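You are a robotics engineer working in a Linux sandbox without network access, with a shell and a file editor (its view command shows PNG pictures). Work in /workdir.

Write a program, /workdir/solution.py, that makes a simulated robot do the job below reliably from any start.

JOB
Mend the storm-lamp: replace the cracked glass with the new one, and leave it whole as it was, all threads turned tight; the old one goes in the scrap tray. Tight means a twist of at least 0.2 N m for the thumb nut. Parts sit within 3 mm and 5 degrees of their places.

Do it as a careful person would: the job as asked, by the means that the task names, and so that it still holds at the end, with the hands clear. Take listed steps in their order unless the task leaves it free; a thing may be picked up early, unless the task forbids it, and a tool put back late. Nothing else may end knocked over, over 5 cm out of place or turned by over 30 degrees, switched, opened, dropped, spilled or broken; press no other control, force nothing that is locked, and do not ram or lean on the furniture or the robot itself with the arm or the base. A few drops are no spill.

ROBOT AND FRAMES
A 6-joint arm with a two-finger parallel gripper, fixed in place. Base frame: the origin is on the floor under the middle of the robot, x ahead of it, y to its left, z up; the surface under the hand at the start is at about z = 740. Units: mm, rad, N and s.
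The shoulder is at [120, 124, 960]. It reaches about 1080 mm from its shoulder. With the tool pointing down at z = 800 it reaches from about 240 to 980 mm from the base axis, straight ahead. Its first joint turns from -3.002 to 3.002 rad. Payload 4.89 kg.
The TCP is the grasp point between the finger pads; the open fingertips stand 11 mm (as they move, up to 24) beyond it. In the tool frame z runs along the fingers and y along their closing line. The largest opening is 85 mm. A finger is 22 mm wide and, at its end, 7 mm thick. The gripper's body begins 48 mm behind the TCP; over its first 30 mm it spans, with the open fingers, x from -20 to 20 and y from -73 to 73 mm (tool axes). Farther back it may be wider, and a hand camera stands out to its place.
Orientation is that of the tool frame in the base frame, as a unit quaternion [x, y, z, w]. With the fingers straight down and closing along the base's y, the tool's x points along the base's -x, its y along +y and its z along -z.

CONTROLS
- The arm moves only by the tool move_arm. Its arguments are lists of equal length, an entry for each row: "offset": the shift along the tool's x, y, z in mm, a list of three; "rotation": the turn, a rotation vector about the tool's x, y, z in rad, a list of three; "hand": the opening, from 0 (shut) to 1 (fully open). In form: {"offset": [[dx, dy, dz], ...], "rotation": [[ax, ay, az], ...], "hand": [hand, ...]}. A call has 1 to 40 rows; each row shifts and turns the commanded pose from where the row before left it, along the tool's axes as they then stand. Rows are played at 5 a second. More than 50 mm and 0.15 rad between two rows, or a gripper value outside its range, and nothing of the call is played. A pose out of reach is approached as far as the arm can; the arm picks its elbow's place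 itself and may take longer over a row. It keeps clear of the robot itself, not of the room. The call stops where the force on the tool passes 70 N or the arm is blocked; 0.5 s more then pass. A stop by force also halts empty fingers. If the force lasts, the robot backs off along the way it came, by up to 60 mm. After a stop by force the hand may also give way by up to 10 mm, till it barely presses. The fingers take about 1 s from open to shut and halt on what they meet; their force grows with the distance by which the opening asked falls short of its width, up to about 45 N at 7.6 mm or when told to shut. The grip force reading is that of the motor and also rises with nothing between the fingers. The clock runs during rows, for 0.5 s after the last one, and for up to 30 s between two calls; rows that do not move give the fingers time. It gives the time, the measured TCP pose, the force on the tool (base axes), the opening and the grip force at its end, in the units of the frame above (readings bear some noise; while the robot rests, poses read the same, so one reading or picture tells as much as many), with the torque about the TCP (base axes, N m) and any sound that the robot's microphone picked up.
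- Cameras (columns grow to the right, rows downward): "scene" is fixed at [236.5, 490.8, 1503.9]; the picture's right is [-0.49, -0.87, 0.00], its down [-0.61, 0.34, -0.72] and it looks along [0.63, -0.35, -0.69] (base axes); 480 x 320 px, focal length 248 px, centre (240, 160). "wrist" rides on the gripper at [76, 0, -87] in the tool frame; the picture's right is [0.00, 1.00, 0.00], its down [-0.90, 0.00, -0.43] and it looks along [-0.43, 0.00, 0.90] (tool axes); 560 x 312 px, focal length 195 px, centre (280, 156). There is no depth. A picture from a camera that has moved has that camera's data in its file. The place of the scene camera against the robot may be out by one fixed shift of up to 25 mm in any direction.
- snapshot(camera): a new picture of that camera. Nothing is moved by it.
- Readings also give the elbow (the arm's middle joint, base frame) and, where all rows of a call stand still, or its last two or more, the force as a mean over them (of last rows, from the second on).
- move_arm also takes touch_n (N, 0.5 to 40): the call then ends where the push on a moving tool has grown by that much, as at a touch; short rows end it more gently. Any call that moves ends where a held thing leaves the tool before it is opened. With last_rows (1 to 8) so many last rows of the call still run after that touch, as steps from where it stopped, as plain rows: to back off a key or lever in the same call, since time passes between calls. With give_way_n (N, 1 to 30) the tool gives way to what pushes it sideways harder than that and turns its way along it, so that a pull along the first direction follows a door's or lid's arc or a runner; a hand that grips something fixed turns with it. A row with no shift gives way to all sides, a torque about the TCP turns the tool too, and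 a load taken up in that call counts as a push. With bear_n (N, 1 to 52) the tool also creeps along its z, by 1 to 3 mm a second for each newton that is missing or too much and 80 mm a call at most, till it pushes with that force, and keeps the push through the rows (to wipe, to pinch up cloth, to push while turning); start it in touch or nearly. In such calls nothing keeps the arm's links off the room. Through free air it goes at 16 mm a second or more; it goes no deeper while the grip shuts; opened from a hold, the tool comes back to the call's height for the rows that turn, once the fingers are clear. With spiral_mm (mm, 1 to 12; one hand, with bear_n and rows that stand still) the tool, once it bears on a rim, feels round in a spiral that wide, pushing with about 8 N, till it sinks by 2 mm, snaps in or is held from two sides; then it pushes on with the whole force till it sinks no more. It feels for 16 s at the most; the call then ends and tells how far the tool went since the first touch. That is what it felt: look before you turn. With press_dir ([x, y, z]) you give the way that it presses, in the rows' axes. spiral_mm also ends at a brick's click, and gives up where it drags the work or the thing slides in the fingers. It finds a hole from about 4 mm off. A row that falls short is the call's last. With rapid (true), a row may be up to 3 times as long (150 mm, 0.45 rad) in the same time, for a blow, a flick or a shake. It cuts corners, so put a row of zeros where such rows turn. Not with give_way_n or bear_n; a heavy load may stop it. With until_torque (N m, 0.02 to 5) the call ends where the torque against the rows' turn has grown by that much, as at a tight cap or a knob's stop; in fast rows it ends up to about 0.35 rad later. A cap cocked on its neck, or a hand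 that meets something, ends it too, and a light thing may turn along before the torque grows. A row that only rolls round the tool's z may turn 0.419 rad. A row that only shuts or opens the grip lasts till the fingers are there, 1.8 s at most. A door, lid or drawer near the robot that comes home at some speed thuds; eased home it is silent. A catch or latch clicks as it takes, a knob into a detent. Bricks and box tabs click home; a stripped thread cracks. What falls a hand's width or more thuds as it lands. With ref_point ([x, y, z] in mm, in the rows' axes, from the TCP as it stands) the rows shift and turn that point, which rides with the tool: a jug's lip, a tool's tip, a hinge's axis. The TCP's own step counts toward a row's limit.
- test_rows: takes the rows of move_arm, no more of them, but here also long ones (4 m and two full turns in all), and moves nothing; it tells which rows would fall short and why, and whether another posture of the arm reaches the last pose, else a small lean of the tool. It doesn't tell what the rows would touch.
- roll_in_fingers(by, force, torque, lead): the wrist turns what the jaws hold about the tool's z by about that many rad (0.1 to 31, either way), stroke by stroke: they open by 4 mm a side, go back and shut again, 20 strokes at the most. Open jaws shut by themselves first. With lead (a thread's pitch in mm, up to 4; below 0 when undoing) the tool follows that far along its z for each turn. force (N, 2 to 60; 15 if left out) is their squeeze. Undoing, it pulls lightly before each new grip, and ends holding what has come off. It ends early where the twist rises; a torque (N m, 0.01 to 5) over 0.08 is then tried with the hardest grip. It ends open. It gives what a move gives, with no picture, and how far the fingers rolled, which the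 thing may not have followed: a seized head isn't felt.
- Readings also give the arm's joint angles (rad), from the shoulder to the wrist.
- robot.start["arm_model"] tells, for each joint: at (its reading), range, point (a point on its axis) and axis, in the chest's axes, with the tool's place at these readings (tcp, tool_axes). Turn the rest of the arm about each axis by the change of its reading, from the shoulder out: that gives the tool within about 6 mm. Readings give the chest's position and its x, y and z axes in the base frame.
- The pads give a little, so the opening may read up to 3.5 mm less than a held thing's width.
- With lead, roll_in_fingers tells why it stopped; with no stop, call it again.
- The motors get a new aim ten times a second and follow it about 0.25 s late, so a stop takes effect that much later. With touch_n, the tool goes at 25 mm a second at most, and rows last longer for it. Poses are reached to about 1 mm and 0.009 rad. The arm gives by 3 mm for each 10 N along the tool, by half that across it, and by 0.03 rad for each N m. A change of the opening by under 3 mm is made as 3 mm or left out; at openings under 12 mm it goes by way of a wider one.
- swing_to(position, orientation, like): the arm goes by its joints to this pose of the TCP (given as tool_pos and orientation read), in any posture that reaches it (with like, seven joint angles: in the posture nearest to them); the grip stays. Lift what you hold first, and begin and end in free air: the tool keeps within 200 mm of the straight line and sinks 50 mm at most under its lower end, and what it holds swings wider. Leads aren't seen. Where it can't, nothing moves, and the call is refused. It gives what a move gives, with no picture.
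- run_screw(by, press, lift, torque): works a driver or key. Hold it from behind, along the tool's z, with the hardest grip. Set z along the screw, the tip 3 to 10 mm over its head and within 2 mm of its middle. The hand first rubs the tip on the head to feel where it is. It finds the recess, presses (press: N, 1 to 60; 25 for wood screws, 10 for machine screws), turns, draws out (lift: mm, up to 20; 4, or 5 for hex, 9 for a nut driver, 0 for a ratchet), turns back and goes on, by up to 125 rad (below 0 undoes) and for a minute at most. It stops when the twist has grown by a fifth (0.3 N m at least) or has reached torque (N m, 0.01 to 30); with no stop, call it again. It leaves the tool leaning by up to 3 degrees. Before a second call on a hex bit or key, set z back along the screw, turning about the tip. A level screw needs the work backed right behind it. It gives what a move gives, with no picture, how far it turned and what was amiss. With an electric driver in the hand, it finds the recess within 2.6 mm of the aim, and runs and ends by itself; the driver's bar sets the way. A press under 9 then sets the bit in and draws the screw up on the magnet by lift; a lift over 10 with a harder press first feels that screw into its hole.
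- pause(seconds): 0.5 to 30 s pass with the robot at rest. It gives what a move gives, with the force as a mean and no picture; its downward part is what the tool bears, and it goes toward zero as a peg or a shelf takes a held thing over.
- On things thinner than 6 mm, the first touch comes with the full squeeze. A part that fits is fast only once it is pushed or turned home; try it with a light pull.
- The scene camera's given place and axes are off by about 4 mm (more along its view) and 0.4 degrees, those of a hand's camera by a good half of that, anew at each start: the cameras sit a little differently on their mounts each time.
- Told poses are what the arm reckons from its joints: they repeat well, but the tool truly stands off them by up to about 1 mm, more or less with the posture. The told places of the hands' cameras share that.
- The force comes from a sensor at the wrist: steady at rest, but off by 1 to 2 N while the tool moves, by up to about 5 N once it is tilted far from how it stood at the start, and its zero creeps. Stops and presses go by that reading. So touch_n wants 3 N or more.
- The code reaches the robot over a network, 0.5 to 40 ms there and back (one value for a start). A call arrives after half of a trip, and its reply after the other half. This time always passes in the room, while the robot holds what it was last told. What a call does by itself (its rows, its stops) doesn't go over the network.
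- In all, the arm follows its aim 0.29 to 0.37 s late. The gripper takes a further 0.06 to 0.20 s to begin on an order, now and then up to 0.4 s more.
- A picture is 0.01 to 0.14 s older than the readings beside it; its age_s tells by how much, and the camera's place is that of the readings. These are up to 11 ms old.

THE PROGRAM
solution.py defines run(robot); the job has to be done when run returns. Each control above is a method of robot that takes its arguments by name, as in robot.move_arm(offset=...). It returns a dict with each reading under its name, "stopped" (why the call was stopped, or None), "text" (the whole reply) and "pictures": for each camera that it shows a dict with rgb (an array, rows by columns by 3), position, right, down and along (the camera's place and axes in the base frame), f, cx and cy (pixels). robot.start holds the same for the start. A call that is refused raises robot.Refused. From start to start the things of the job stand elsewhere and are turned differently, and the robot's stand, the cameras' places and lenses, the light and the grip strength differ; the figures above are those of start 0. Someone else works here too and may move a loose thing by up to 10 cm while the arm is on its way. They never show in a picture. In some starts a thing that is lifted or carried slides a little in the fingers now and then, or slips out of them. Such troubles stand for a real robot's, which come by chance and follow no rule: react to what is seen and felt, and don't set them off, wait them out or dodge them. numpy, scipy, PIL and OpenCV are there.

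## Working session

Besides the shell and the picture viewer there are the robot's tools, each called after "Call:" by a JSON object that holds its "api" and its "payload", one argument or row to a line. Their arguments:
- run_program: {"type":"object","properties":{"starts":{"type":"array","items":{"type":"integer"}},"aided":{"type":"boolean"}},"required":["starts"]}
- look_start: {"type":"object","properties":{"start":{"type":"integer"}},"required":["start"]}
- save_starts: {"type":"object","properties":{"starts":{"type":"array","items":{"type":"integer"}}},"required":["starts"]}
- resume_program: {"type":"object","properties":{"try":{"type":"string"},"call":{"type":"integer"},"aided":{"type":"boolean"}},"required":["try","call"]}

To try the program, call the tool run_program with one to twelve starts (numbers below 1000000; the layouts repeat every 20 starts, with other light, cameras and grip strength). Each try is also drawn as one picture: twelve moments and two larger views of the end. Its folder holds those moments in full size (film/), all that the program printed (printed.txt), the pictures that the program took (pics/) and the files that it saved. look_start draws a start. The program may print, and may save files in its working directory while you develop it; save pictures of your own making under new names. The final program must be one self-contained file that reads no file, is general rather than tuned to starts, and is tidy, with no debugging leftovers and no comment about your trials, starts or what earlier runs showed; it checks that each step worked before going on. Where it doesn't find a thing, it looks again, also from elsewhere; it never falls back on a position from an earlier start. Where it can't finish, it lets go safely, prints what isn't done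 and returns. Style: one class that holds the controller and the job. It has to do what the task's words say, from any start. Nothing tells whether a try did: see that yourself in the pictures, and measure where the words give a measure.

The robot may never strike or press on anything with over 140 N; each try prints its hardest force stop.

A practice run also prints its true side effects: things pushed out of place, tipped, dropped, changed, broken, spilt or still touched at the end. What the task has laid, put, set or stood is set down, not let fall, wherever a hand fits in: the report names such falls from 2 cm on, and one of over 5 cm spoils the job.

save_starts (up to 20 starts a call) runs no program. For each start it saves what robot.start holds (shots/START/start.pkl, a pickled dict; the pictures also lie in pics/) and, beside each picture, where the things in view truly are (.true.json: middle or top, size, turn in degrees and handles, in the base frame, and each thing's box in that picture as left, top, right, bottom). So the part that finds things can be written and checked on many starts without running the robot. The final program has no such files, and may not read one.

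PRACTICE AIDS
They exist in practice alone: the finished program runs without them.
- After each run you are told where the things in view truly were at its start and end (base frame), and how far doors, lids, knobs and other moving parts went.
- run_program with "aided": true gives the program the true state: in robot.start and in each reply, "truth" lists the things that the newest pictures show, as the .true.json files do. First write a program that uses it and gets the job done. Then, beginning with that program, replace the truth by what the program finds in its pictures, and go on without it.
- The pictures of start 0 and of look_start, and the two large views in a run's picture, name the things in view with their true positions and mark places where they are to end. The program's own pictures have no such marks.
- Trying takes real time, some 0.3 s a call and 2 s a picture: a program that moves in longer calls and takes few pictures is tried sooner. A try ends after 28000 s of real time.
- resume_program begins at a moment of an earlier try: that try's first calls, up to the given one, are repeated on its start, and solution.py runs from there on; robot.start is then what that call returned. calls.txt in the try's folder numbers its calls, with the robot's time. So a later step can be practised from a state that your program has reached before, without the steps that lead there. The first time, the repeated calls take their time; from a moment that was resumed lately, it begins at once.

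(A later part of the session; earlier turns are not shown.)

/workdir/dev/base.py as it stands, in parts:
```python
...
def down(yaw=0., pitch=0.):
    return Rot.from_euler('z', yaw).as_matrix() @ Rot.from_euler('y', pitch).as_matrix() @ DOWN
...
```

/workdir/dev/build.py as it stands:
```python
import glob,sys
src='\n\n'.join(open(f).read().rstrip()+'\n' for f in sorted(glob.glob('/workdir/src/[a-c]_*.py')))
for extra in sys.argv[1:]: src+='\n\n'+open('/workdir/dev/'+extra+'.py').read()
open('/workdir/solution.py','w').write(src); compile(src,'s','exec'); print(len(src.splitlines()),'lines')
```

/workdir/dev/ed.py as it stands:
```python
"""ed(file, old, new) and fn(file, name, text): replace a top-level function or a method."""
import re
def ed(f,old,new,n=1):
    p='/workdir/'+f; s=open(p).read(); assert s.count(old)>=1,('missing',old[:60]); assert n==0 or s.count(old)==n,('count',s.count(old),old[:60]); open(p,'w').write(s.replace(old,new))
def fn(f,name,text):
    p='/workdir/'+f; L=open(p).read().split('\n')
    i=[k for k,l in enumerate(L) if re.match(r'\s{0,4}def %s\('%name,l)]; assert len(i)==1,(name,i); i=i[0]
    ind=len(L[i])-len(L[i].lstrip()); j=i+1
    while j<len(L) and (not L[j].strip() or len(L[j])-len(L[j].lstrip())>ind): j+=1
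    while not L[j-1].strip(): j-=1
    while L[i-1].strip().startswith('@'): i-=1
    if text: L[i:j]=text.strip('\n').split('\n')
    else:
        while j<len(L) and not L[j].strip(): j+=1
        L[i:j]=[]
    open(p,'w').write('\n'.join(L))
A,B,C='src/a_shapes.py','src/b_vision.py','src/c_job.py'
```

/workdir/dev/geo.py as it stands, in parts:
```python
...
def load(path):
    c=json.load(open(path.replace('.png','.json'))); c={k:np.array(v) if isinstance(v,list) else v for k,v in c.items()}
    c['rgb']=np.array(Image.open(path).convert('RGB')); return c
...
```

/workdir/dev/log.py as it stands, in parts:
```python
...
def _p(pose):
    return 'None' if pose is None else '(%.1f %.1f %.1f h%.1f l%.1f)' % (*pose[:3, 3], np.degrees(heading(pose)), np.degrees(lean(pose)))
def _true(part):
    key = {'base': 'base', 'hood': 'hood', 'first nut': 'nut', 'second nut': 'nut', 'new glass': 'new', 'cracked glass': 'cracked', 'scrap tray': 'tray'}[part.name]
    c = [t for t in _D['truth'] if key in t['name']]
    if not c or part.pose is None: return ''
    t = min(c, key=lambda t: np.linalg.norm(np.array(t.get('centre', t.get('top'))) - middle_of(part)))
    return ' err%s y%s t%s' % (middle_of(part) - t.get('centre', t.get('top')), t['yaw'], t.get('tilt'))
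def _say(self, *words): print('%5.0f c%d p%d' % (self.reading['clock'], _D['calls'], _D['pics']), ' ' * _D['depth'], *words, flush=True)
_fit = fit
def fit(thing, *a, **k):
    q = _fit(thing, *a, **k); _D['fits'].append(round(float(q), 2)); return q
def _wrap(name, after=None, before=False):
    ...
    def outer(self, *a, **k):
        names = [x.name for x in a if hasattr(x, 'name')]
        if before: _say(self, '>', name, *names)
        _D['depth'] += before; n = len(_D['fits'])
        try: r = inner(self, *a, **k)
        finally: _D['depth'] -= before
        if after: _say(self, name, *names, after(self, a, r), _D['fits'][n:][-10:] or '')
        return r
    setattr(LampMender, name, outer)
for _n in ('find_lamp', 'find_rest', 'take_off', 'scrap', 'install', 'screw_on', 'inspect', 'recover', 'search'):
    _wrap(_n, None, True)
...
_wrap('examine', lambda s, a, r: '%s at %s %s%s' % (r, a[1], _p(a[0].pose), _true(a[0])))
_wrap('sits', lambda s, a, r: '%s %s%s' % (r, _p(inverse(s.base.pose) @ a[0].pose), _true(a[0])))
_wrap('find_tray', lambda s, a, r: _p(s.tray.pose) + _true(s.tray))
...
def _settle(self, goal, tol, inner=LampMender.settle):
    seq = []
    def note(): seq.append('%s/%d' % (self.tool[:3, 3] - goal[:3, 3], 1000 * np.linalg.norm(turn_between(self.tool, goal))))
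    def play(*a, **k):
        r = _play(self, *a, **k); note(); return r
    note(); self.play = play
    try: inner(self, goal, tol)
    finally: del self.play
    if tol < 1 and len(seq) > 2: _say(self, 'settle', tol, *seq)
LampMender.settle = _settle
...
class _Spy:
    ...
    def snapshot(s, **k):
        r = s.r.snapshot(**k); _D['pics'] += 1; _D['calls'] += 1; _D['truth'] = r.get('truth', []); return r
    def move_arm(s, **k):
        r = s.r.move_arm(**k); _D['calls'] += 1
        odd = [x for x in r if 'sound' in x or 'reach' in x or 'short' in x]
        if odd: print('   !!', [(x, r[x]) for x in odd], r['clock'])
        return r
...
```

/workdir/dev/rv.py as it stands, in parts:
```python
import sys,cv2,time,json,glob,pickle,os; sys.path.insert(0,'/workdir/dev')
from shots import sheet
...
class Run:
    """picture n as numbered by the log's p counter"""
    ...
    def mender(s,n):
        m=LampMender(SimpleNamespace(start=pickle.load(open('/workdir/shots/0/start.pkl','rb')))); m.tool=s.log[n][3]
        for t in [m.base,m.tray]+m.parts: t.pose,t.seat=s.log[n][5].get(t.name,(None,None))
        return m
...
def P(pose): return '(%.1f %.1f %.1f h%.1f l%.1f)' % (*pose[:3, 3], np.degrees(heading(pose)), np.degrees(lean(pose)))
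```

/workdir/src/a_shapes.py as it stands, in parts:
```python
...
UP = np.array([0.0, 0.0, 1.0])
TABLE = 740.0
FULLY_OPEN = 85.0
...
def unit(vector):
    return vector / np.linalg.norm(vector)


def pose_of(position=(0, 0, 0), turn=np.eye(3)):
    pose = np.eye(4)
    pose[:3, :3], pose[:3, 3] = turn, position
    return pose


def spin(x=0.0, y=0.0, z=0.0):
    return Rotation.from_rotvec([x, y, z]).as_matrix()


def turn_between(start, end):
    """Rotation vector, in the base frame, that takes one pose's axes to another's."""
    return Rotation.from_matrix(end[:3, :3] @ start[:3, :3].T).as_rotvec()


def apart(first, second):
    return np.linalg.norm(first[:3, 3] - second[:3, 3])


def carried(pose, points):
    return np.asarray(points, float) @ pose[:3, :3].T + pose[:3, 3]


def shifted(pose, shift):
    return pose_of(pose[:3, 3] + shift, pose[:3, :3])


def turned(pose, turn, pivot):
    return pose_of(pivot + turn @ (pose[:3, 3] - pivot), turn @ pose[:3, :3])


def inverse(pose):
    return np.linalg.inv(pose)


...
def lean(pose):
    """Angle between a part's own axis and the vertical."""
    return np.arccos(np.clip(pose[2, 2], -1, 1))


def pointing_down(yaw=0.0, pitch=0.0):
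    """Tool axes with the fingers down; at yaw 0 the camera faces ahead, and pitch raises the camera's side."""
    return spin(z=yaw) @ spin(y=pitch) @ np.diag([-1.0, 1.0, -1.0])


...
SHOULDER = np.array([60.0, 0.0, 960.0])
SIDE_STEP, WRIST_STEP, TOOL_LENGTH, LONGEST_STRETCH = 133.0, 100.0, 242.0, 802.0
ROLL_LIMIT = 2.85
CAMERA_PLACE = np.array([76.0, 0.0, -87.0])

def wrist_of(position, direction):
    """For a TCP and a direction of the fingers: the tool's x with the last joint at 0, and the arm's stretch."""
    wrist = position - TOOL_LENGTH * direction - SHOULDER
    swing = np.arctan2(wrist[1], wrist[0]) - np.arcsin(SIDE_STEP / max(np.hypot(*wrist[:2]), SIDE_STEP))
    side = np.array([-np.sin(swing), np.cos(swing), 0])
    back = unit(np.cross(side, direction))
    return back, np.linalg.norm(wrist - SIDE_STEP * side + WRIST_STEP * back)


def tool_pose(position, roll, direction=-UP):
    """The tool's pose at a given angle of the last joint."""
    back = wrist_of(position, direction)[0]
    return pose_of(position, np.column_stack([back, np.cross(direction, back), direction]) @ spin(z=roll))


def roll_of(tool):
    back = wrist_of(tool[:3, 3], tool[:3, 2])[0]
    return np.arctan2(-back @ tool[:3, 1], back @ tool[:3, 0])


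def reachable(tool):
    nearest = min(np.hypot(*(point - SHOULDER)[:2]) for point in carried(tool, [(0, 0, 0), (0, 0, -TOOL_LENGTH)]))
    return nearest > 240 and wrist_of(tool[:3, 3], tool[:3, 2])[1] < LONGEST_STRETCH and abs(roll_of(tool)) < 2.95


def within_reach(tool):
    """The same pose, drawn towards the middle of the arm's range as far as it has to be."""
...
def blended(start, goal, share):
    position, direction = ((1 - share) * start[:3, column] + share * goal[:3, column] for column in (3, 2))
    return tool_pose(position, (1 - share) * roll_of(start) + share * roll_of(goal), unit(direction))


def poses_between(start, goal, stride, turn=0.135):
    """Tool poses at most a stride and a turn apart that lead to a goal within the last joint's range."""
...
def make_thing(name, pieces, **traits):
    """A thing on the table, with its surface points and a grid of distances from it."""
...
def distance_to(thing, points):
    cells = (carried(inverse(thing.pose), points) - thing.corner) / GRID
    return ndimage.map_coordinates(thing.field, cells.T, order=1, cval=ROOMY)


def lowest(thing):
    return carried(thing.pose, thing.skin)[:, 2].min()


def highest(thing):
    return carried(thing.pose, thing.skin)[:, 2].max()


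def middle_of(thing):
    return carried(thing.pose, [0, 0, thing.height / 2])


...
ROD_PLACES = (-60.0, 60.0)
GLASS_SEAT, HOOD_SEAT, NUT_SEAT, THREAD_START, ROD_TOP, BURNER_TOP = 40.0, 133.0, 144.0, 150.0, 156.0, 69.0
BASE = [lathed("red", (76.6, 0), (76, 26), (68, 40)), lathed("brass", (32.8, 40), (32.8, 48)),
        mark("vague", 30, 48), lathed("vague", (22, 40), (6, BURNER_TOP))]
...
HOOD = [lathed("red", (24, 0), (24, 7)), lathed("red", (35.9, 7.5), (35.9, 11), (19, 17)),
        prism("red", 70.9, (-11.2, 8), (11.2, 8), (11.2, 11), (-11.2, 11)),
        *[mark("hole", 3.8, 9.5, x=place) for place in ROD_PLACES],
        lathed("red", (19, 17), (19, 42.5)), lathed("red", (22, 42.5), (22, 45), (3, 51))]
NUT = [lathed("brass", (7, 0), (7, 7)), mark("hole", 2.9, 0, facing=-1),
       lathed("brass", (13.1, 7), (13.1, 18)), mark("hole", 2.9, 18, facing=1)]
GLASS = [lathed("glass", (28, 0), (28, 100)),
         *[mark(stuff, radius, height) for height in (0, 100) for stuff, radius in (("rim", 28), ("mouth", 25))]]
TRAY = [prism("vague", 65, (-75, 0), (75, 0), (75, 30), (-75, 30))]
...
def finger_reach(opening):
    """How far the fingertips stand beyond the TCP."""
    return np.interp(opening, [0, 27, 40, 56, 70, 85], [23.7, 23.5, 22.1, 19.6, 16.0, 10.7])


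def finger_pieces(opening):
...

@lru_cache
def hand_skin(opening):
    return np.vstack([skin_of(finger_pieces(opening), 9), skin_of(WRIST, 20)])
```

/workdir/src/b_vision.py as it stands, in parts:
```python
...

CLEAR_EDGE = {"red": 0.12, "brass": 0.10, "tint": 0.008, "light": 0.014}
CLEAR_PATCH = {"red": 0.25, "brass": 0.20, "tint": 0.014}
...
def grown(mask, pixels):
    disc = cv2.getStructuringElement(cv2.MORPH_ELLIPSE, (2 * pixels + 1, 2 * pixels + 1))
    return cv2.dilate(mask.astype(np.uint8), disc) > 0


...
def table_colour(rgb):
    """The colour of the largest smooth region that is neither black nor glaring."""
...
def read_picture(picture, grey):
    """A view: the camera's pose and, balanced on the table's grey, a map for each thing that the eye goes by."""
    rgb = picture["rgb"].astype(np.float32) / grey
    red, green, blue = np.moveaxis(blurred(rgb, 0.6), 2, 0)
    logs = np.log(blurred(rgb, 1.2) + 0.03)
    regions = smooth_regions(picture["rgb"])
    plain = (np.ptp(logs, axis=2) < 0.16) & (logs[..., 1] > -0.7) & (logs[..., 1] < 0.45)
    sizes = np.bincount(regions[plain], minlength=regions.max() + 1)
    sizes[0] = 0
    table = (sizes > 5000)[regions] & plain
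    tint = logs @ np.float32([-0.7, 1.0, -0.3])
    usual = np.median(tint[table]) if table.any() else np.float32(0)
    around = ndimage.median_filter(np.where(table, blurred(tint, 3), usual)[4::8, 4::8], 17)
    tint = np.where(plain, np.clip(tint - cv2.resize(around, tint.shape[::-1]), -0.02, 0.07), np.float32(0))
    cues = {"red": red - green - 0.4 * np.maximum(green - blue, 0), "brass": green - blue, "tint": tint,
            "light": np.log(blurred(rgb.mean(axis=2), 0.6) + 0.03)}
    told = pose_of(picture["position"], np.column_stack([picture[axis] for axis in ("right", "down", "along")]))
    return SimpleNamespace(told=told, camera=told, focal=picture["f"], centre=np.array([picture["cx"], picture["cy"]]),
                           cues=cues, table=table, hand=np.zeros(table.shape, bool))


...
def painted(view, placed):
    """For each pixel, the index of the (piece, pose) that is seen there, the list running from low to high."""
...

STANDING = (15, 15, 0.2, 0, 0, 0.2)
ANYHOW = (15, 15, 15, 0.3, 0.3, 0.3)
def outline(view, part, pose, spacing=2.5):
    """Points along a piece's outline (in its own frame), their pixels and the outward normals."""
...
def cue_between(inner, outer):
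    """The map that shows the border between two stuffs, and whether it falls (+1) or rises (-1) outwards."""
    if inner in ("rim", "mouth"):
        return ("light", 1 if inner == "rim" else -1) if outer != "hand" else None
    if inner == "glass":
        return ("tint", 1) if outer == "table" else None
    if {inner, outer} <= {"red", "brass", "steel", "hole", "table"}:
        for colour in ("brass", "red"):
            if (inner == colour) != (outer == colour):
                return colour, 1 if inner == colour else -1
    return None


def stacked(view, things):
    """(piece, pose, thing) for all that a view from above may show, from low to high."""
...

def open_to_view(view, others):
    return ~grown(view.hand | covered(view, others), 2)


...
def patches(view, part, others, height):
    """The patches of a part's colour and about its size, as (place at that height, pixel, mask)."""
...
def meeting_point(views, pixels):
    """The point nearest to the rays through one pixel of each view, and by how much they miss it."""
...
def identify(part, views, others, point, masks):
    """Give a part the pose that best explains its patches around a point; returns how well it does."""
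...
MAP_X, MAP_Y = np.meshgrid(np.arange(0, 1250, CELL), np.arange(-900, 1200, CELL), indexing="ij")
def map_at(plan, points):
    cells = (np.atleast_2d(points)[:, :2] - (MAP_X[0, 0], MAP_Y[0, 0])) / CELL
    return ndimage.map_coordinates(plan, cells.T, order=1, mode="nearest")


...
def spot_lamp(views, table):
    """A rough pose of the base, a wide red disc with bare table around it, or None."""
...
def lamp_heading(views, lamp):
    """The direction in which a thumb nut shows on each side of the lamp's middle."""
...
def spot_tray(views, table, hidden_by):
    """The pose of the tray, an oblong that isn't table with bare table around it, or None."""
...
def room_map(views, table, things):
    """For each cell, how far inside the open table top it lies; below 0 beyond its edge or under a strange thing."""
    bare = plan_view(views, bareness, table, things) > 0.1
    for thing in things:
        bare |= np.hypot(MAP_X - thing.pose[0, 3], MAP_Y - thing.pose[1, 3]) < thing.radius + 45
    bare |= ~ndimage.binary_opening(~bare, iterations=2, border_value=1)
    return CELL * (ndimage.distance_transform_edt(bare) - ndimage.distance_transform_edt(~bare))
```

```bash
cd /workdir && python - <<'EOF'
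import pickle,numpy as np,glob
np.set_printoptions(precision=1,suppress=True)
L=pickle.load(open(glob.glob('runs/013*/L.pkl')[0],'rb')); c0=L[2][1]; p0=np.array(L[2][2])
for t,c,p,q,j,cl in L: print(t.ljust(9),'cmd',c-c0,'err',np.array(p)-p0-(c-c0),(np.array(q)*2000).round()[[0,2,3]])
EOF
```

```text
go        cmd [0. 0. 0.] err [ 0.  -0.1  0. ] [0. 2. 2.]
rest      cmd [0. 0. 0.] err [0. 0. 0.] [0. 2. 2.]
rest      cmd [0. 0. 0.] err [0. 0. 0.] [0. 2. 2.]
ax0 +0.2  cmd [-0.2  0.   0. ] err [0.2 0.  0. ] [0. 2. 2.]
ax0 +0.2  cmd [-0.4  0.   0. ] err [0.4 0.  0. ] [0. 2. 2.]
ax0 +0.2  cmd [-0.6  0.   0. ] err [0.6 0.  0. ] [0. 2. 2.]
ax0 +0.2  cmd [-0.8  0.   0. ] err [0.8 0.  0. ] [0. 2. 2.]
ax0 +0.2  cmd [-1.  0.  0.] err [1. 0. 0.] [0. 2. 2.]
ax0 +0.2  cmd [-1.2  0.   0. ] err [ 0.5 -0.3  0. ] [0. 2. 2.]
ax0 -0.2  cmd [-1.  0.  0.] err [ 0.3 -0.3  0. ] [0. 2. 2.]
ax0 -0.2  cmd [-0.8  0.   0. ] err [ 0.1 -0.3  0. ] [0. 2. 2.]
ax0 -0.2  cmd [-0.6  0.   0. ] err [ 0.8 -0.2 -0.1] [0. 2. 2.]
ax0 -0.2  cmd [-0.4  0.   0. ] err [ 0.6 -0.2  0. ] [0. 2. 2.]
ax0 -0.2  cmd [-0.2  0.   0. ] err [ 0.4 -0.2 -0.1] [0. 2. 2.]
ax0 -0.2  cmd [0. 0. 0.] err [ 0.2 -0.2 -0.1] [0. 2. 2.]
ax1 +0.2  cmd [0.  0.2 0. ] err [ 0.2 -0.4 -0.1] [0. 2. 2.]
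ax1 +0.2  cmd [0.  0.4 0. ] err [ 0.2 -0.6 -0.1] [0. 2. 2.]
ax1 +0.2  cmd [0.  0.6 0. ] err [ 0.2 -0.8 -0.1] [0. 2. 2.]
ax1 +0.2  cmd [0.  0.8 0. ] err [ 0.  -0.1  0.1] [0. 2. 2.]
ax1 +0.2  cmd [0. 1. 0.] err [ 0.  -0.3  0.2] [0. 2. 2.]
ax1 +0.2  cmd [0.  1.2 0. ] err [ 0.  -0.5  0.1] [0. 2. 2.]
ax1 -0.2  cmd [0. 1. 0.] err [ 0.  -0.4  0.1] [0. 2. 2.]
ax1 -0.2  cmd [0.  0.8 0. ] err [ 0.  -0.2  0.2] [0. 2. 2.]
ax1 -0.2  cmd [0.  0.6 0. ] err [0.  0.1 0.2] [0. 2. 2.]
ax1 -0.2  cmd [0.  0.4 0. ] err [ 0.2 -0.6  0.1] [0. 2. 2.]
ax1 -0.2  cmd [0.  0.2 0. ] err [ 0.2 -0.4  0.1] [0. 2. 2.]
ax1 -0.2  cmd [0. 0. 0.] err [ 0.2 -0.2  0.1] [0. 2. 2.]
ax2 +0.2  cmd [ 0.   0.  -0.2] err [ 0.2 -0.2  0.3] [0. 2. 2.]
ax2 +0.2  cmd [ 0.   0.  -0.4] err [ 0.2 -0.1  0.5] [0. 2. 2.]
ax2 +0.2  cmd [ 0.   0.  -0.6] err [ 0.3 -0.2 -0.5] [0. 2. 2.]
ax2 +0.2  cmd [ 0.   0.  -0.8] err [ 0.3 -0.2 -0.2] [0. 2. 2.]
ax2 +0.2  cmd [ 0.  0. -1.] err [ 0.3 -0.2  0. ] [0. 2. 2.]
ax2 +0.2  cmd [ 0.   0.  -1.2] err [ 0.3 -0.2  0.2] [0. 2. 2.]
ax2 -0.2  cmd [ 0.  0. -1.] err [ 0.3 -0.2  0. ] [0. 2. 2.]
ax2 -0.2  cmd [ 0.   0.  -0.8] err [ 0.3 -0.2 -0.2] [0. 2. 2.]
ax2 -0.2  cmd [ 0.   0.  -0.6] err [ 0.3 -0.2 -0.4] [0. 2. 2.]
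ax2 -0.2  cmd [ 0.   0.  -0.4] err [ 0.3 -0.2 -0.6] [0. 2. 2.]
ax2 -0.2  cmd [ 0.   0.  -0.2] err [ 0.4 -0.2  0.2] [0. 2. 2.]
ax2 -0.2  cmd [0. 0. 0.] err [ 0.4 -0.2 -0.1] [0. 2. 2.]
rnd       cmd [-0.1 -0.1 -0.3] err [ 0.5 -0.1  0.2] [0. 2. 2.]
rest      cmd [-0.1 -0.1 -0.3] err [ 0.5 -0.1  0.2] [0. 2. 2.]
rnd       cmd [-0.1 -0.3 -0.5] err [0.5 0.1 0.4] [0. 2. 2.]
rest      cmd [-0.1 -0.3 -0.5] err [0.5 0.1 0.4] [0. 2. 2.]
rnd       cmd [-0.8  0.1 -0.1] err [-0.  -0.3  0.3] [0. 2. 2.]
rest      cmd [-0.8  0.1 -0.1] err [-0.  -0.3  0.3] [0. 2. 2.]
rnd       cmd [-0.1 -0.2 -0.2] err [ 0.2 -0.   0.3] [0. 2. 2.]
rest      cmd [-0.1 -0.2 -0.2] err [ 0.2 -0.   0.3] [0. 2. 2.]
rnd       cmd [ 1.  -0.3  0.5] err [ 0.1  0.1 -0.5] [0. 2. 2.]
rest      cmd [ 1.  -0.3  0.5] err [ 0.1  0.1 -0.5] [0. 2. 2.]
rnd       cmd [ 1.4 -0.6  0.6] err [ 0.6 -0.4  0.2] [0. 2. 2.]
rest      cmd [ 1.4 -0.6  0.6] err [ 0.5 -0.4  0.3] [0. 2. 2.]
rnd       cmd [ 1.2 -0.   0.7] err [ 0.7 -1.   0.2] [0. 2. 2.]
rest      cmd [ 1.2 -0.   0.7] err [ 0.7 -1.   0.2] [0. 2. 2.]
rnd       cmd [ 0.5 -0.4  0.5] err [ 0.4 -0.4  0.5] [0. 2. 2.]
rest      cmd [ 0.5 -0.4  0.5] err [ 0.4 -0.5  0.5] [0. 2. 2.]
rnd       cmd [ 0.1 -0.3  0.9] err [ 0.8 -0.6  0.1] [0. 2. 2.]
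rest      cmd [ 0.1 -0.3  0.9] err [ 0.8 -0.6  0.1] [0. 2. 2.]
rnd       cmd [ 0.5 -0.5  0.8] err [ 0.4 -0.4  0.2] [0. 2. 2.]
rest      cmd [ 0.5 -0.5  0.8] err [ 0.4 -0.4  0.2] [0. 2. 2.]
up        cmd [ 0.5 -0.5  4.8] err [ 0.6 -0.2  0.3] [0. 2. 2.]
down      cmd [ 0.5 -0.5  0.8] err [ 0.8 -0.3  0.4] [0. 2. 2.]
up        cmd [ 0.5 -0.5  4.8] err [ 0.5 -0.4 -0.1] [0. 2. 2.]
down      cmd [ 0.5 -0.5  0.8] err [ 0.7  0.  -0.3] [0. 2. 2.]
up        cmd [ 0.5 -0.5  4.8] err [ 0.6 -0.2 -0.2] [0. 2. 2.]
down      cmd [ 0.5 -0.5  0.8] err [ 0.6 -0.3  0.2] [0. 2. 2.]
up        cmd [ 0.5 -0.5  4.8] err [ 0.5 -0.2  0. ] [0. 2. 2.]
down      cmd [ 0.5 -0.5  0.8] err [ 0.7 -0.1 -0.2] [0. 2. 2.]
up        cmd [ 0.5 -0.5  4.8] err [ 0.7 -0.1  0.1] [0. 2. 2.]
down      cmd [ 0.5 -0.5  0.8] err [ 0.8  0.  -0.3] [0. 2. 2.]
up        cmd [ 0.5 -0.5  4.8] err [ 0.6 -0.1  0. ] [0. 2. 2.]
down      cmd [ 0.5 -0.5  0.8] err [0.7 0.1 0.2] [0. 2. 2.]
```

```bash
cd /workdir && python - <<'EOF'
import sys; sys.path.insert(0,'/workdir/dev')
from ed import *
ed(B,'CLEAR_EDGE = {"red": 0.12, "brass": 0.10,','CLEAR_EDGE = {"red": 0.12, "brass": 0.10, "blue": 0.12,')
ed(B,'''"brass": green - blue, "tint": tint,
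''','''"brass": green - blue, "blue": blue ** 1.2, "tint": tint,
''')
ed(B,'''    if {inner, outer} <=''','''    if (inner, outer) == ("brass", "table"):
        return "blue", -1
    if {inner, outer} <=''')
ed(B,'STANDING = (15, 15, 0.2, 0, 0, 0.2)','STANDING = (15, 15, 0, 0, 0, 0.2)')
fn(B,'open_to_view','''
def open_to_view(view, part, others):
    """Where a patch of a part's colour would belong neither to the hand nor to another thing."""
    placed = stacked(view, others)
    telling = [entry[0].stuff in ("red", "brass") and entry[0].stuff != part.colour != "tint" for entry in placed]
    return ~grown(view.hand | ~np.array(telling + [True])[painted(view, [entry[:2] for entry in placed])], 2)
''')
ed(B,'open_to_view(view, others)','open_to_view(view, part, others)',2)
fn(A,'wrist_of','''
def wrist_of(position, direction):
    """For a TCP and a direction of the fingers: the tool's x with the last joint at 0, and the wrist's two knuckles."""
    wrist = position - TOOL_LENGTH * direction
    x, y, _ = wrist - SHOULDER
    swing = np.arctan2(y, x) - np.arcsin(SIDE_STEP / max(np.hypot(x, y), SIDE_STEP))
    side = np.array([-np.sin(swing), np.cos(swing), 0])
    back = unit(np.cross(side, direction))
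    return back, wrist + WRIST_STEP * back - np.outer((0, SIDE_STEP), side)
''')
fn(A,'reachable','''
def reachable(tool):
    nearest = min(np.hypot(*(point - SHOULDER)[:2]) for point in carried(tool, [(0, 0, 0), (0, 0, -TOOL_LENGTH)]))
    stretch = np.linalg.norm(wrist_of(tool[:3, 3], tool[:3, 2])[1][1] - SHOULDER)
    return nearest > 240 and stretch < LONGEST_STRETCH and abs(roll_of(tool)) < 2.95
''')
ed(A,'''@lru_cache
def hand_skin''','''def grip_on(part, turn, slant):
    """The tool pose that pinches a part across its axis, drawn back as far as the pads need to clear the table."""
    tool = part.pose @ pose_of(part.pinch * UP, pointing_down(turn, slant)) @ pose_of(-part.depth * UP)
    side = np.array([-np.sign(tool[2, 0]), 0, 1])
    corner = side * (11, 0, finger_reach(part.width))
    way = tool[:3, :3] @ (corner - 3 * side - part.depth * UP)
    return shifted(tool, -way * np.clip((TABLE + 2 - carried(tool, corner)[2]) / max(-way[2], 1), 0, 1))


@lru_cache
def hand_skin''')
ed(A,'''def pointing_down(''','''def upright(pose):
    """The pose after the least turn that makes its axis vertical."""
    axis = np.cross(pose[:3, 2], UP)
    return turned(pose, spin(*axis * lean(pose) / max(np.linalg.norm(axis), 1e-9)), pose[:3, 3])


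def pointing_down(''')
EOF
cat > src/c_job.py <<'EOF'
# ------------------------------------------------------------------ the job

LEAD = 1.0 / (2 * np.pi)
TIGHT = 0.33
STILL = np.zeros(3)
TURNS = np.arange(16) * np.pi / 8
STEEPEST = (-0.6, 1.1)
PECKS = [STILL] + [spin(z=step * np.pi / 3 + radius) @ (radius, 0, 0) for radius in (0.9, 1.7) for step in range(6)]


class LampMender:
    """The arm's controller and the job. A step that goes wrong raises RuntimeError and is tried again."""

    def __init__(self, robot):
        self.robot = robot
        self.take(robot.start)
        self.opening = FULLY_OPEN
        self.held = self.grasp = self.grey = self.room = None
        self.camera_fix, self.wide_views = np.eye(4), []

        # A part is pinched at a height over its foot, a depth beyond the TCP; gape is the opening around it.
        # entry is how far over its seat it stops when it misses, fair a good enough fit of its outline.
        glass = dict(colour="tint", area=4500, fair=0.42, width=56, gape=FULLY_OPEN, pinch=82, depth=0, entry=8)
        hood = dict(colour="red", area=5200, fair=0.65, width=44, gape=64, pinch=44, depth=-3, entry=16)
        nut = dict(colour="brass", area=520, fair=0.65, width=26.5, gape=38, pinch=12.5, depth=15.5, entry=6)
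        self.base, self.tray = make_thing("base", BASE), make_thing("scrap tray", TRAY)
        self.old_glass, self.new_glass = (make_thing(name, GLASS, **glass) for name in ("cracked glass", "new glass"))
        self.hood = make_thing("hood", HOOD, **hood)
        self.nuts = [make_thing(name, NUT, **nut) for name in ("first nut", "second nut")]
        self.parts = [self.old_glass, self.new_glass, self.hood, *self.nuts]
        homes = [GLASS_SEAT * UP, GLASS_SEAT * UP, HOOD_SEAT * UP] + [(x, 0, THREAD_START) for x in ROD_PLACES]
        for part, home in zip(self.parts, homes):
            part.home, part.has_arms, part.lost = pose_of(home), part is self.hood, False
        self.old_glass.seat, self.hood.seat = self.old_glass.home, self.hood.home
        for nut in self.nuts:
            nut.seat = pose_of((nut.home[0, 3], 0, NUT_SEAT))

    def mend(self):
        steps = [("find the lamp", self.find_lamp), ("find the tray and the new glass", self.find_rest)]
        steps += [(f"take off the {part.name}", partial(self.take_off, part)) for part in (*self.nuts, self.hood)]
        steps += [("put the cracked glass in the scrap tray", self.scrap)]
        steps += [(f"fit the {part.name}", partial(self.install, part)) for part in (self.new_glass, self.hood)]
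        steps += [(f"screw the {nut.name} tight", partial(self.screw_on, nut)) for nut in self.nuts]
        steps += [("check the lamp", self.inspect)]
        for index, (words, step) in enumerate(steps):
            if not self.succeeds(words, step):
                print("Not done: " + "; ".join(words for words, _ in steps[index:]) + ".")
                return
        print("The lamp is mended and the cracked glass is in the scrap tray.")

    def succeeds(self, words, step):
        for _ in range(6):
            try:
                step()
                return True
            except (RuntimeError, self.robot.Refused) as setback:
                print(f"Setback ({words}): {setback}.")
                self.recover()
        return False

    def recover(self):
        """Put down what is still in the hand, or back out with open fingers."""
        for _ in range(4):
            try:
                self.rows([STILL] * 5, [STILL] * 5)
                if self.held is not None and self.held.seat is None:
                    self.lift(self.top_below(self.held) + 25)
                    self.park()
                else:
                    self.let_go()
                return
            except (RuntimeError, self.robot.Refused) as setback:
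                print(f"Setback (free the hand): {setback}.")

    # -------------------------------------------------------------- steps

    def find_lamp(self):
        """Find the lamp, measure it from close by and, with it, the camera's seat on the hand."""
        scene = self.robot.snapshot(camera="scene")["pictures"]["scene"]
        hint = spot_lamp([read_picture(scene, table_colour(scene["rgb"]))], TABLE)
        places = [] if hint is None else [hint[:3, 3]]
        for place in places + [np.array([600.0, y, TABLE]) for y in (0, 300, -300)]:
            self.wide_views = [self.overlook(place + (0, aside, 0), 470) for aside in (-150, 150, 0)]
            lamp = spot_lamp(self.wide_views, TABLE)
            if lamp is not None:
                self.place_lamp(lamp @ pose_of(turn=spin(z=lamp_heading(self.wide_views, lamp))))
                if self.fit_lamp(self.wide_views, camera_slack=(2, 2, 3, 0.005, 0.005, 0.005)) > 0.5:
                    break
        else:
            raise RuntimeError("no lamp in sight")
        self.camera_fix = inverse(self.wide_views[0].told) @ self.wide_views[0].camera
        self.room = room_map(self.wide_views, TABLE, self.known())
        views = [self.look_from(tool_pose(carried(self.base.pose, (place, 0, height)), roll))
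                 for place, height, roll in ((60, 240, 0.8), (60, 210, -2.34), (-60, 240, -0.8), (-60, 210, 2.34))]
        if self.fit_lamp(views, camera_slack=(3, 3, 5, 0.006, 0.006, 0.006)) < 0.65:
            raise RuntimeError("the lamp is not where it seemed to be")
        self.camera_fix = inverse(views[0].told) @ views[0].camera
        for view in self.wide_views:
            view.camera = view.told @ self.camera_fix

    def find_rest(self):
        self.find_tray()
        self.search(self.new_glass, self.base.pose[:3, 3])
        self.room = room_map(self.wide_views, TABLE, self.known())

    def take_off(self, part):
        if part.lost:
            self.find_again(part)
        if part.seat is None:
            return self.make_ready(part)
        self.sight_lamp(part.home[0, 3])
        self.reach_for(part)
        if part is self.hood:
            self.grip(part)
        else:
            self.unscrew(part)
        self.lift(TABLE + ROD_TOP + 22)
        self.park()

    def scrap(self):
        glass = self.old_glass
        if glass.lost:
            self.find_again(glass)
        self.find_tray()
        if self.in_tray(glass):
            return
        if glass.seat is None:
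            self.make_ready(glass)
        else:
            self.sight_lamp(0)
        over_tray = self.tray.pose @ pose_of((glass.pinch + 70) * UP)
        slant = next((slant for slant in (0, 0.25) if sum(
            reachable(over_tray @ pose_of(turn=pointing_down(turn, slant))) for turn in TURNS) > 3), 0.45)
        self.fetch(glass, slant)
        self.set_down(shifted(self.tray.pose, 4 * UP), 55)
        self.find_tray()
        if not self.in_tray(glass):
            glass.lost = True
            raise RuntimeError("the cracked glass is not in the tray")

    def install(self, part):
        if part.lost:
            self.find_again(part)
        if part.seat is None:
            self.bring(part)
            self.let_go()
            self.confirm(part)

    def screw_on(self, nut):
        if nut.lost:
            self.find_again(nut)
        if nut.seat is None:
            self.bring(nut)
            self.open_to(nut.gape)
        else:
            self.confirm(nut)
            self.reach_for(nut)
        self.tighten(nut)
        self.let_go()
        nut.seat = pose_of((nut.home[0, 3], 0, NUT_SEAT))
        self.confirm(nut)

    def inspect(self):
        views = self.sight_lamp(0)
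        for part in (self.hood, *self.nuts):
            if not self.sits(part, part.seat, views):
                raise RuntimeError(f"the {part.name} is not in its place")
        self.overlook(self.base.pose[:3, 3] - (120, 0, 0), 450)

    # -------------------------------------------------------------- threads

    def unscrew(self, nut):
        """Turn the nut between the open fingers off its thread; ends holding it."""
        for _ in range(12):
            self.new_grip(nut, ROLL_LIMIT)
            self.turn_nut(nut, -2 * ROLL_LIMIT, 0.4)
            if nut.seat[2, 3] >= THREAD_START and self.comes_free():
                return
            self.open_to(nut.gape)
        raise RuntimeError("the nut does not come off")

    def comes_free(self):
        """Pull lightly on the held nut, and go back if the thread still holds it."""
        self.rows([STILL] * 3, [STILL] * 3)
        slack = self.reading["mean force"][2]
        self.rows([(0, 0, -0.5)] * 5 + [STILL] * 3, [STILL] * 8)
        if self.reading["mean force"][2] > min(slack, 0) - 2.5:
            return True
        self.rows([(0, 0, 2.5)], [STILL])
        return False

    def tighten(self, nut):
        """Run the nut between the open fingers down its thread and twist it tight."""
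        zeros = []
        for _ in range(12):
            zeros.append(self.new_grip(nut, -ROLL_LIMIT))
            while (left := ROLL_LIMIT - roll_of(self.tool)) > 0.1:
                free_run = (nut.seat[2, 3] - NUT_SEAT - 0.4) / LEAD
                angle, pace = (min(left, free_run), 0.4) if free_run > 0.4 else (left, 0.12)
                if self.turn_nut(nut, angle, pace, until_torque=0.14) and self.twist_home(nut, np.mean(zeros)):
                    return
            self.open_to(nut.gape)
        nut.seat, nut.lost = None, True
        raise RuntimeError("the nut does not get tight")

    def twist_home(self, nut, zero):
        """Turn on in small steps while the twist rises; tells whether it got to tight."""
        twists = []
        while roll_of(self.tool) < ROLL_LIMIT + 0.1:
            self.turn_nut(nut, 0.05, 0.05)
            twists.append(self.reading["wrist_torque"][2] - zero)
            if len(twists) >= 2 and np.mean(twists[-2:]) >= TIGHT:
                return True
            if len(twists) >= 4 and np.mean(twists[-3:]) < 0.06:
                break
        return False

    def new_grip(self, nut, roll):
        """Take the nut anew at one end of the wrist's range; returns what the torque reads with nothing held."""
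        self.roll(roll - roll_of(self.tool), 0.4)
        self.settle(tool_pose(grip_on(nut, 0, 0)[:3, 3], roll), 0.7)
        zero = self.reading["wrist_torque"][2]
        self.grip(nut)
        return zero

    def turn_nut(self, nut, angle, pace, **options):
        """Turn the held nut and follow its thread; tells whether the turn was stopped."""
        before = roll_of(self.tool)
        stopped = self.roll(angle, pace, LEAD, **options)
        height = np.clip(nut.seat[2, 3] - LEAD * (roll_of(self.tool) - before), NUT_SEAT, THREAD_START)
        nut.seat = pose_of((nut.home[0, 3], 0, height))
        self.place_lamp(self.base.pose)
        return stopped

    # -------------------------------------------------------------- handling

    def make_ready(self, part):
        """See to it that a loose part stands on the table where the fingers can take it from above."""
        for _ in range(5):
            if part.seat is not None or (lean(part.pose) < 0.05 and abs(part.pose[2, 3] - TABLE) < 2
                                         and reachable(shifted(tool_pose(part.pose[:3, 3], 0), 190 * UP))):
                return
            self.fetch(part, None)
            self.park()
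        raise RuntimeError(f"the {part.name} will not stand")

    def fetch(self, part, slant=0.0):
        self.reach_for(part, slant)
        self.grip(part)
        self.lift(max(lowest(part), TABLE + BURNER_TOP if part.seat is not None else TABLE) + 25)

    def choose_grip(self, part, slant):
        """The best tool pose around a part: at a slant to its axis or, with none given, so that it can be righted."""
        if slant is not None:
            turns = (0, np.pi) if part.has_arms else TURNS
            return self.roomiest([grip_on(part, turn, slant) for turn in turns], part.gape, part)
        downhill = np.arctan2(part.pose[2, 1], part.pose[2, 0]) if 0.1 < lean(part.pose) < 3.0 else 0.0
        ranked = []
        for turn, slant in product(downhill + TURNS, np.arange(-2.6, 2.65, 0.1)):
            tool = grip_on(part, turn, slant)
            if abs(tool[2, 1]) < 0.3 and STEEPEST[0] < np.arctan2(tool[2, 0], -tool[2, 2]) < STEEPEST[1]:
                left = abs(slant - np.clip(slant, *STEEPEST))
                ranked.append((20 * left + slant ** 2 * (left == 0) + tool[2, 0] ** 2 + 5 * abs(tool[2, 1]), tool))
        for needed, (_, tool) in product((10, 3), sorted(ranked, key=lambda entry: entry[0])):
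            poses = tool, self.approach(part, tool)
            if (all(reachable(pose) and self.clearance(pose, part.gape, part) > needed for pose in poses)
                    and distance_to(part, carried(tool, hand_skin(round(part.gape)))).min() > 2):
                return tool
        raise RuntimeError(f"the fingers cannot get at the {part.name}")

    @staticmethod
    def approach(part, tool):
        """A tool pose drawn back along the fingers until their tips are clear of a part."""
        nearest = carried(inverse(tool) @ part.pose, part.skin)[:, 2].min()
        return tool @ pose_of(min(nearest - 40, -5) * UP)

    def reach_for(self, part, slant=0.0):
        """Bring the open fingers around a part, looking on the way until it is seen to stand still."""
        for _ in range(8):
            goal, before = self.choose_grip(part, slant), part.pose
            self.open_to(part.gape)
            self.travel(self.approach(part, goal))
            if not self.locate(part):
                self.search(part, middle_of(part))
                if slant is not None:
                    self.make_ready(part)
            elif apart(before, part.pose) < 3:
                goal = part.pose @ inverse(before) @ goal if part.has_arms else shifted(goal, (part.pose - before)[:3, 3])
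                self.settle(self.approach(part, goal), 0.7)
                if self.feel(goal, 5, 6) and apart(self.tool, goal) > 4:
                    self.back_out(part)
                    raise RuntimeError(f"the fingers met something on the way to the {part.name}")
                self.settle(goal, 0.7)
                before = part.pose
                if self.locate(part) and apart(before, part.pose) < 2.5:
                    part.pose = before
                    return
                self.back_out(part)
        raise RuntimeError(f"the {part.name} does not stay in one place")

    def grip(self, part):
        self.opening = 0.0
        self.rows([STILL], [STILL])
        if abs(self.reading["opening"] - part.width) > 3:
            self.open_to(part.gape)
            raise RuntimeError(f"the fingers missed the {part.name}")
        self.held, self.grasp = part, inverse(self.tool) @ part.pose

    def lift(self, height):
        """Raise the held part straight up until its lowest point is at a height."""
        part = self.held
        part.seat, self.grasp = None, inverse(self.tool) @ part.pose
        for limit, stride in ((12, 3), (np.inf, 12)):
            if height > lowest(part) + 1:
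                self.move(within_reach(shifted(self.tool, min(height - lowest(part), limit) * UP)), stride)

    def park(self):
        """Stand the held part on a free spot of the table nearby."""
        part = self.held
        slanted = self.grasp[2, 2] > -0.95
        spots = np.c_[MAP_X.ravel(), MAP_Y.ravel()]
        room = self.room.ravel() - part.radius
        for thing in self.known(part):
            room = np.minimum(room, np.linalg.norm(spots - thing.pose[:2, 3], axis=1) - thing.radius - part.radius)
        from_shoulder = np.linalg.norm(spots - SHOULDER[:2], axis=1)
        cost = (np.linalg.norm(spots - part.pose[:2, 3], axis=1) + 0.5 * abs(from_shoulder - 480)
                + 5 * np.maximum((110 if slanted else 60) - room, 0) + 1000 * (abs(from_shoulder - 550) > 220))
        self.set_down(pose_of((*spots[cost.argmin()], TABLE)), 25)
        if lean(part.pose) > 0.05 or not self.locate(part):
            self.search(part, middle_of(part))

    def set_down(self, spot, hover):
        """Lower the held part onto a spot, as upright as the hand can bring it, and let go."""
        part, floor = self.held, spot[2, 3]

        def placings():
            slant = np.arctan2(self.grasp[0, 2], -self.grasp[2, 2])
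            standing = pose_of(turn=spin(y=np.clip(slant, *STEEPEST) - slant)) @ upright(
                pose_of(turn=pointing_down(0, slant)) @ self.grasp)
            standing[:3, 3] = 0
            standing[2, 3] = -carried(standing, part.skin)[:, 2].min()
            return [spot @ pose_of(turn=spin(z=turn)) @ standing @ inverse(self.grasp) for turn in TURNS]

        for _ in range(2):
            goal = self.roomiest(placings(), part.gape, part, hover=hover)
            self.travel(shifted(goal, hover * UP))
            if not self.check_grasp():
                break
        if not self.sink(lowest(part) - floor - 8, 5, 5):
            self.sink(16, 1.5, 4)
        for _ in range(2):
            if lowest(part) > floor + 2:
                self.sink(lowest(part) - floor + 5, 1.5, 4)
        self.let_go()
        if lean(part.pose) < 0.3:
            part.pose = pose_of((*part.pose[:2, 3], floor), upright(part.pose)[:3, :3])

    def bring(self, part):
        """Fetch a part and lower it onto its place on the lamp; ends holding it there."""
        self.make_ready(part)
        self.sight_lamp(part.home[0, 3])
        self.fetch(part)
        hover = (BURNER_TOP if part is self.new_glass else ROD_TOP) + 24 - part.home[2, 3]
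        seats = [self.base.pose @ part.home @ pose_of(turn=spin(z=turn)) @ inverse(self.grasp)
                 for turn in ((0, np.pi) if part.has_arms else TURNS)]
        seat = self.roomiest(seats, part.gape, part, roll=0.0) @ self.grasp
        across = self.base.pose[:3, 1] * -np.sign(self.base.pose[0, 1])
        for pecks in (PECKS[:7], PECKS):
            self.travel(shifted(seat, 150 * across + hover * UP) @ inverse(self.grasp))
            if self.check_grasp() and part is not self.hood:
                raise RuntimeError(f"the {part.name} has slid in the fingers")
            self.travel(shifted(seat, hover * UP) @ inverse(self.grasp))
            self.check_lamp(self.look())
            if self.insert(seat, pecks):
                part.seat = part.home
                self.place_lamp(self.base.pose)
                return
            self.lift(seat[2, 3] + hover)
        raise RuntimeError(f"the {part.name} does not go into its place")

    def insert(self, seat, pecks):
        """Lower the held part, trying a little to each side if it misses; tells whether it got down to the seat."""
        part = self.held
        self.settle(shifted(seat, (part.pose - seat)[2, 3] * UP) @ inverse(self.grasp), 0.8)
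        if self.sink((part.pose - seat)[2, 3] - part.entry - 5, 3, 5):
            return False
        for aside in pecks:
            self.settle(shifted(seat, aside + (part.entry + 3) * UP) @ inverse(self.grasp), 0.4)
            self.sink(part.entry + 7, 1.2, 4)
            if (part.pose - seat)[2, 3] < 2.6:
                return True
            self.lift(seat[2, 3] + part.entry + 3)
        return False

    def let_go(self):
        part = self.held
        self.open_to(self.opening if part is None else part.gape)
        self.back_out(part)

    def back_out(self, part):
        """Draw the open fingers back from around a part."""
        self.move(within_reach(self.tool @ pose_of(-25 * UP) if part is None else self.approach(part, self.tool)), 12)

    def top_below(self, part):
        """The height of whatever stands under or close around a part."""
        near = [thing for thing in self.known(part)
                if np.linalg.norm((thing.pose - part.pose)[:2, 3]) < thing.radius + part.radius]
        return max([TABLE] + [highest(thing) for thing in near])

    # -------------------------------------------------------------- looking

    def look(self):
        picture = self.robot.snapshot(camera="wrist")["pictures"]["wrist"]
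        if self.grey is None:
            self.grey = table_colour(picture["rgb"])
        view = read_picture(picture, self.grey)
        view.camera = view.told @ self.camera_fix
        fingers = [(finger, self.tool) for finger in finger_pieces(self.reading["opening"])]
        view.hand = grown(painted(view, fingers) >= 0, 2)
        return view

    def look_from(self, tool):
        self.travel(within_reach(tool))
        return self.look()

    def overlook(self, place, height):
        """A view straight down on a place from a height over the table."""
        self.open_to(FULLY_OPEN)
        axes = pointing_down(0, 0.25)
        return self.look_from(pose_of((place[0] - 30, place[1], TABLE + height) - axes @ CAMERA_PLACE, axes))

    def known(self, *but):
        return [thing for thing in (self.base, self.tray, *self.parts)
                if thing.pose is not None and not any(thing is other for other in but)]

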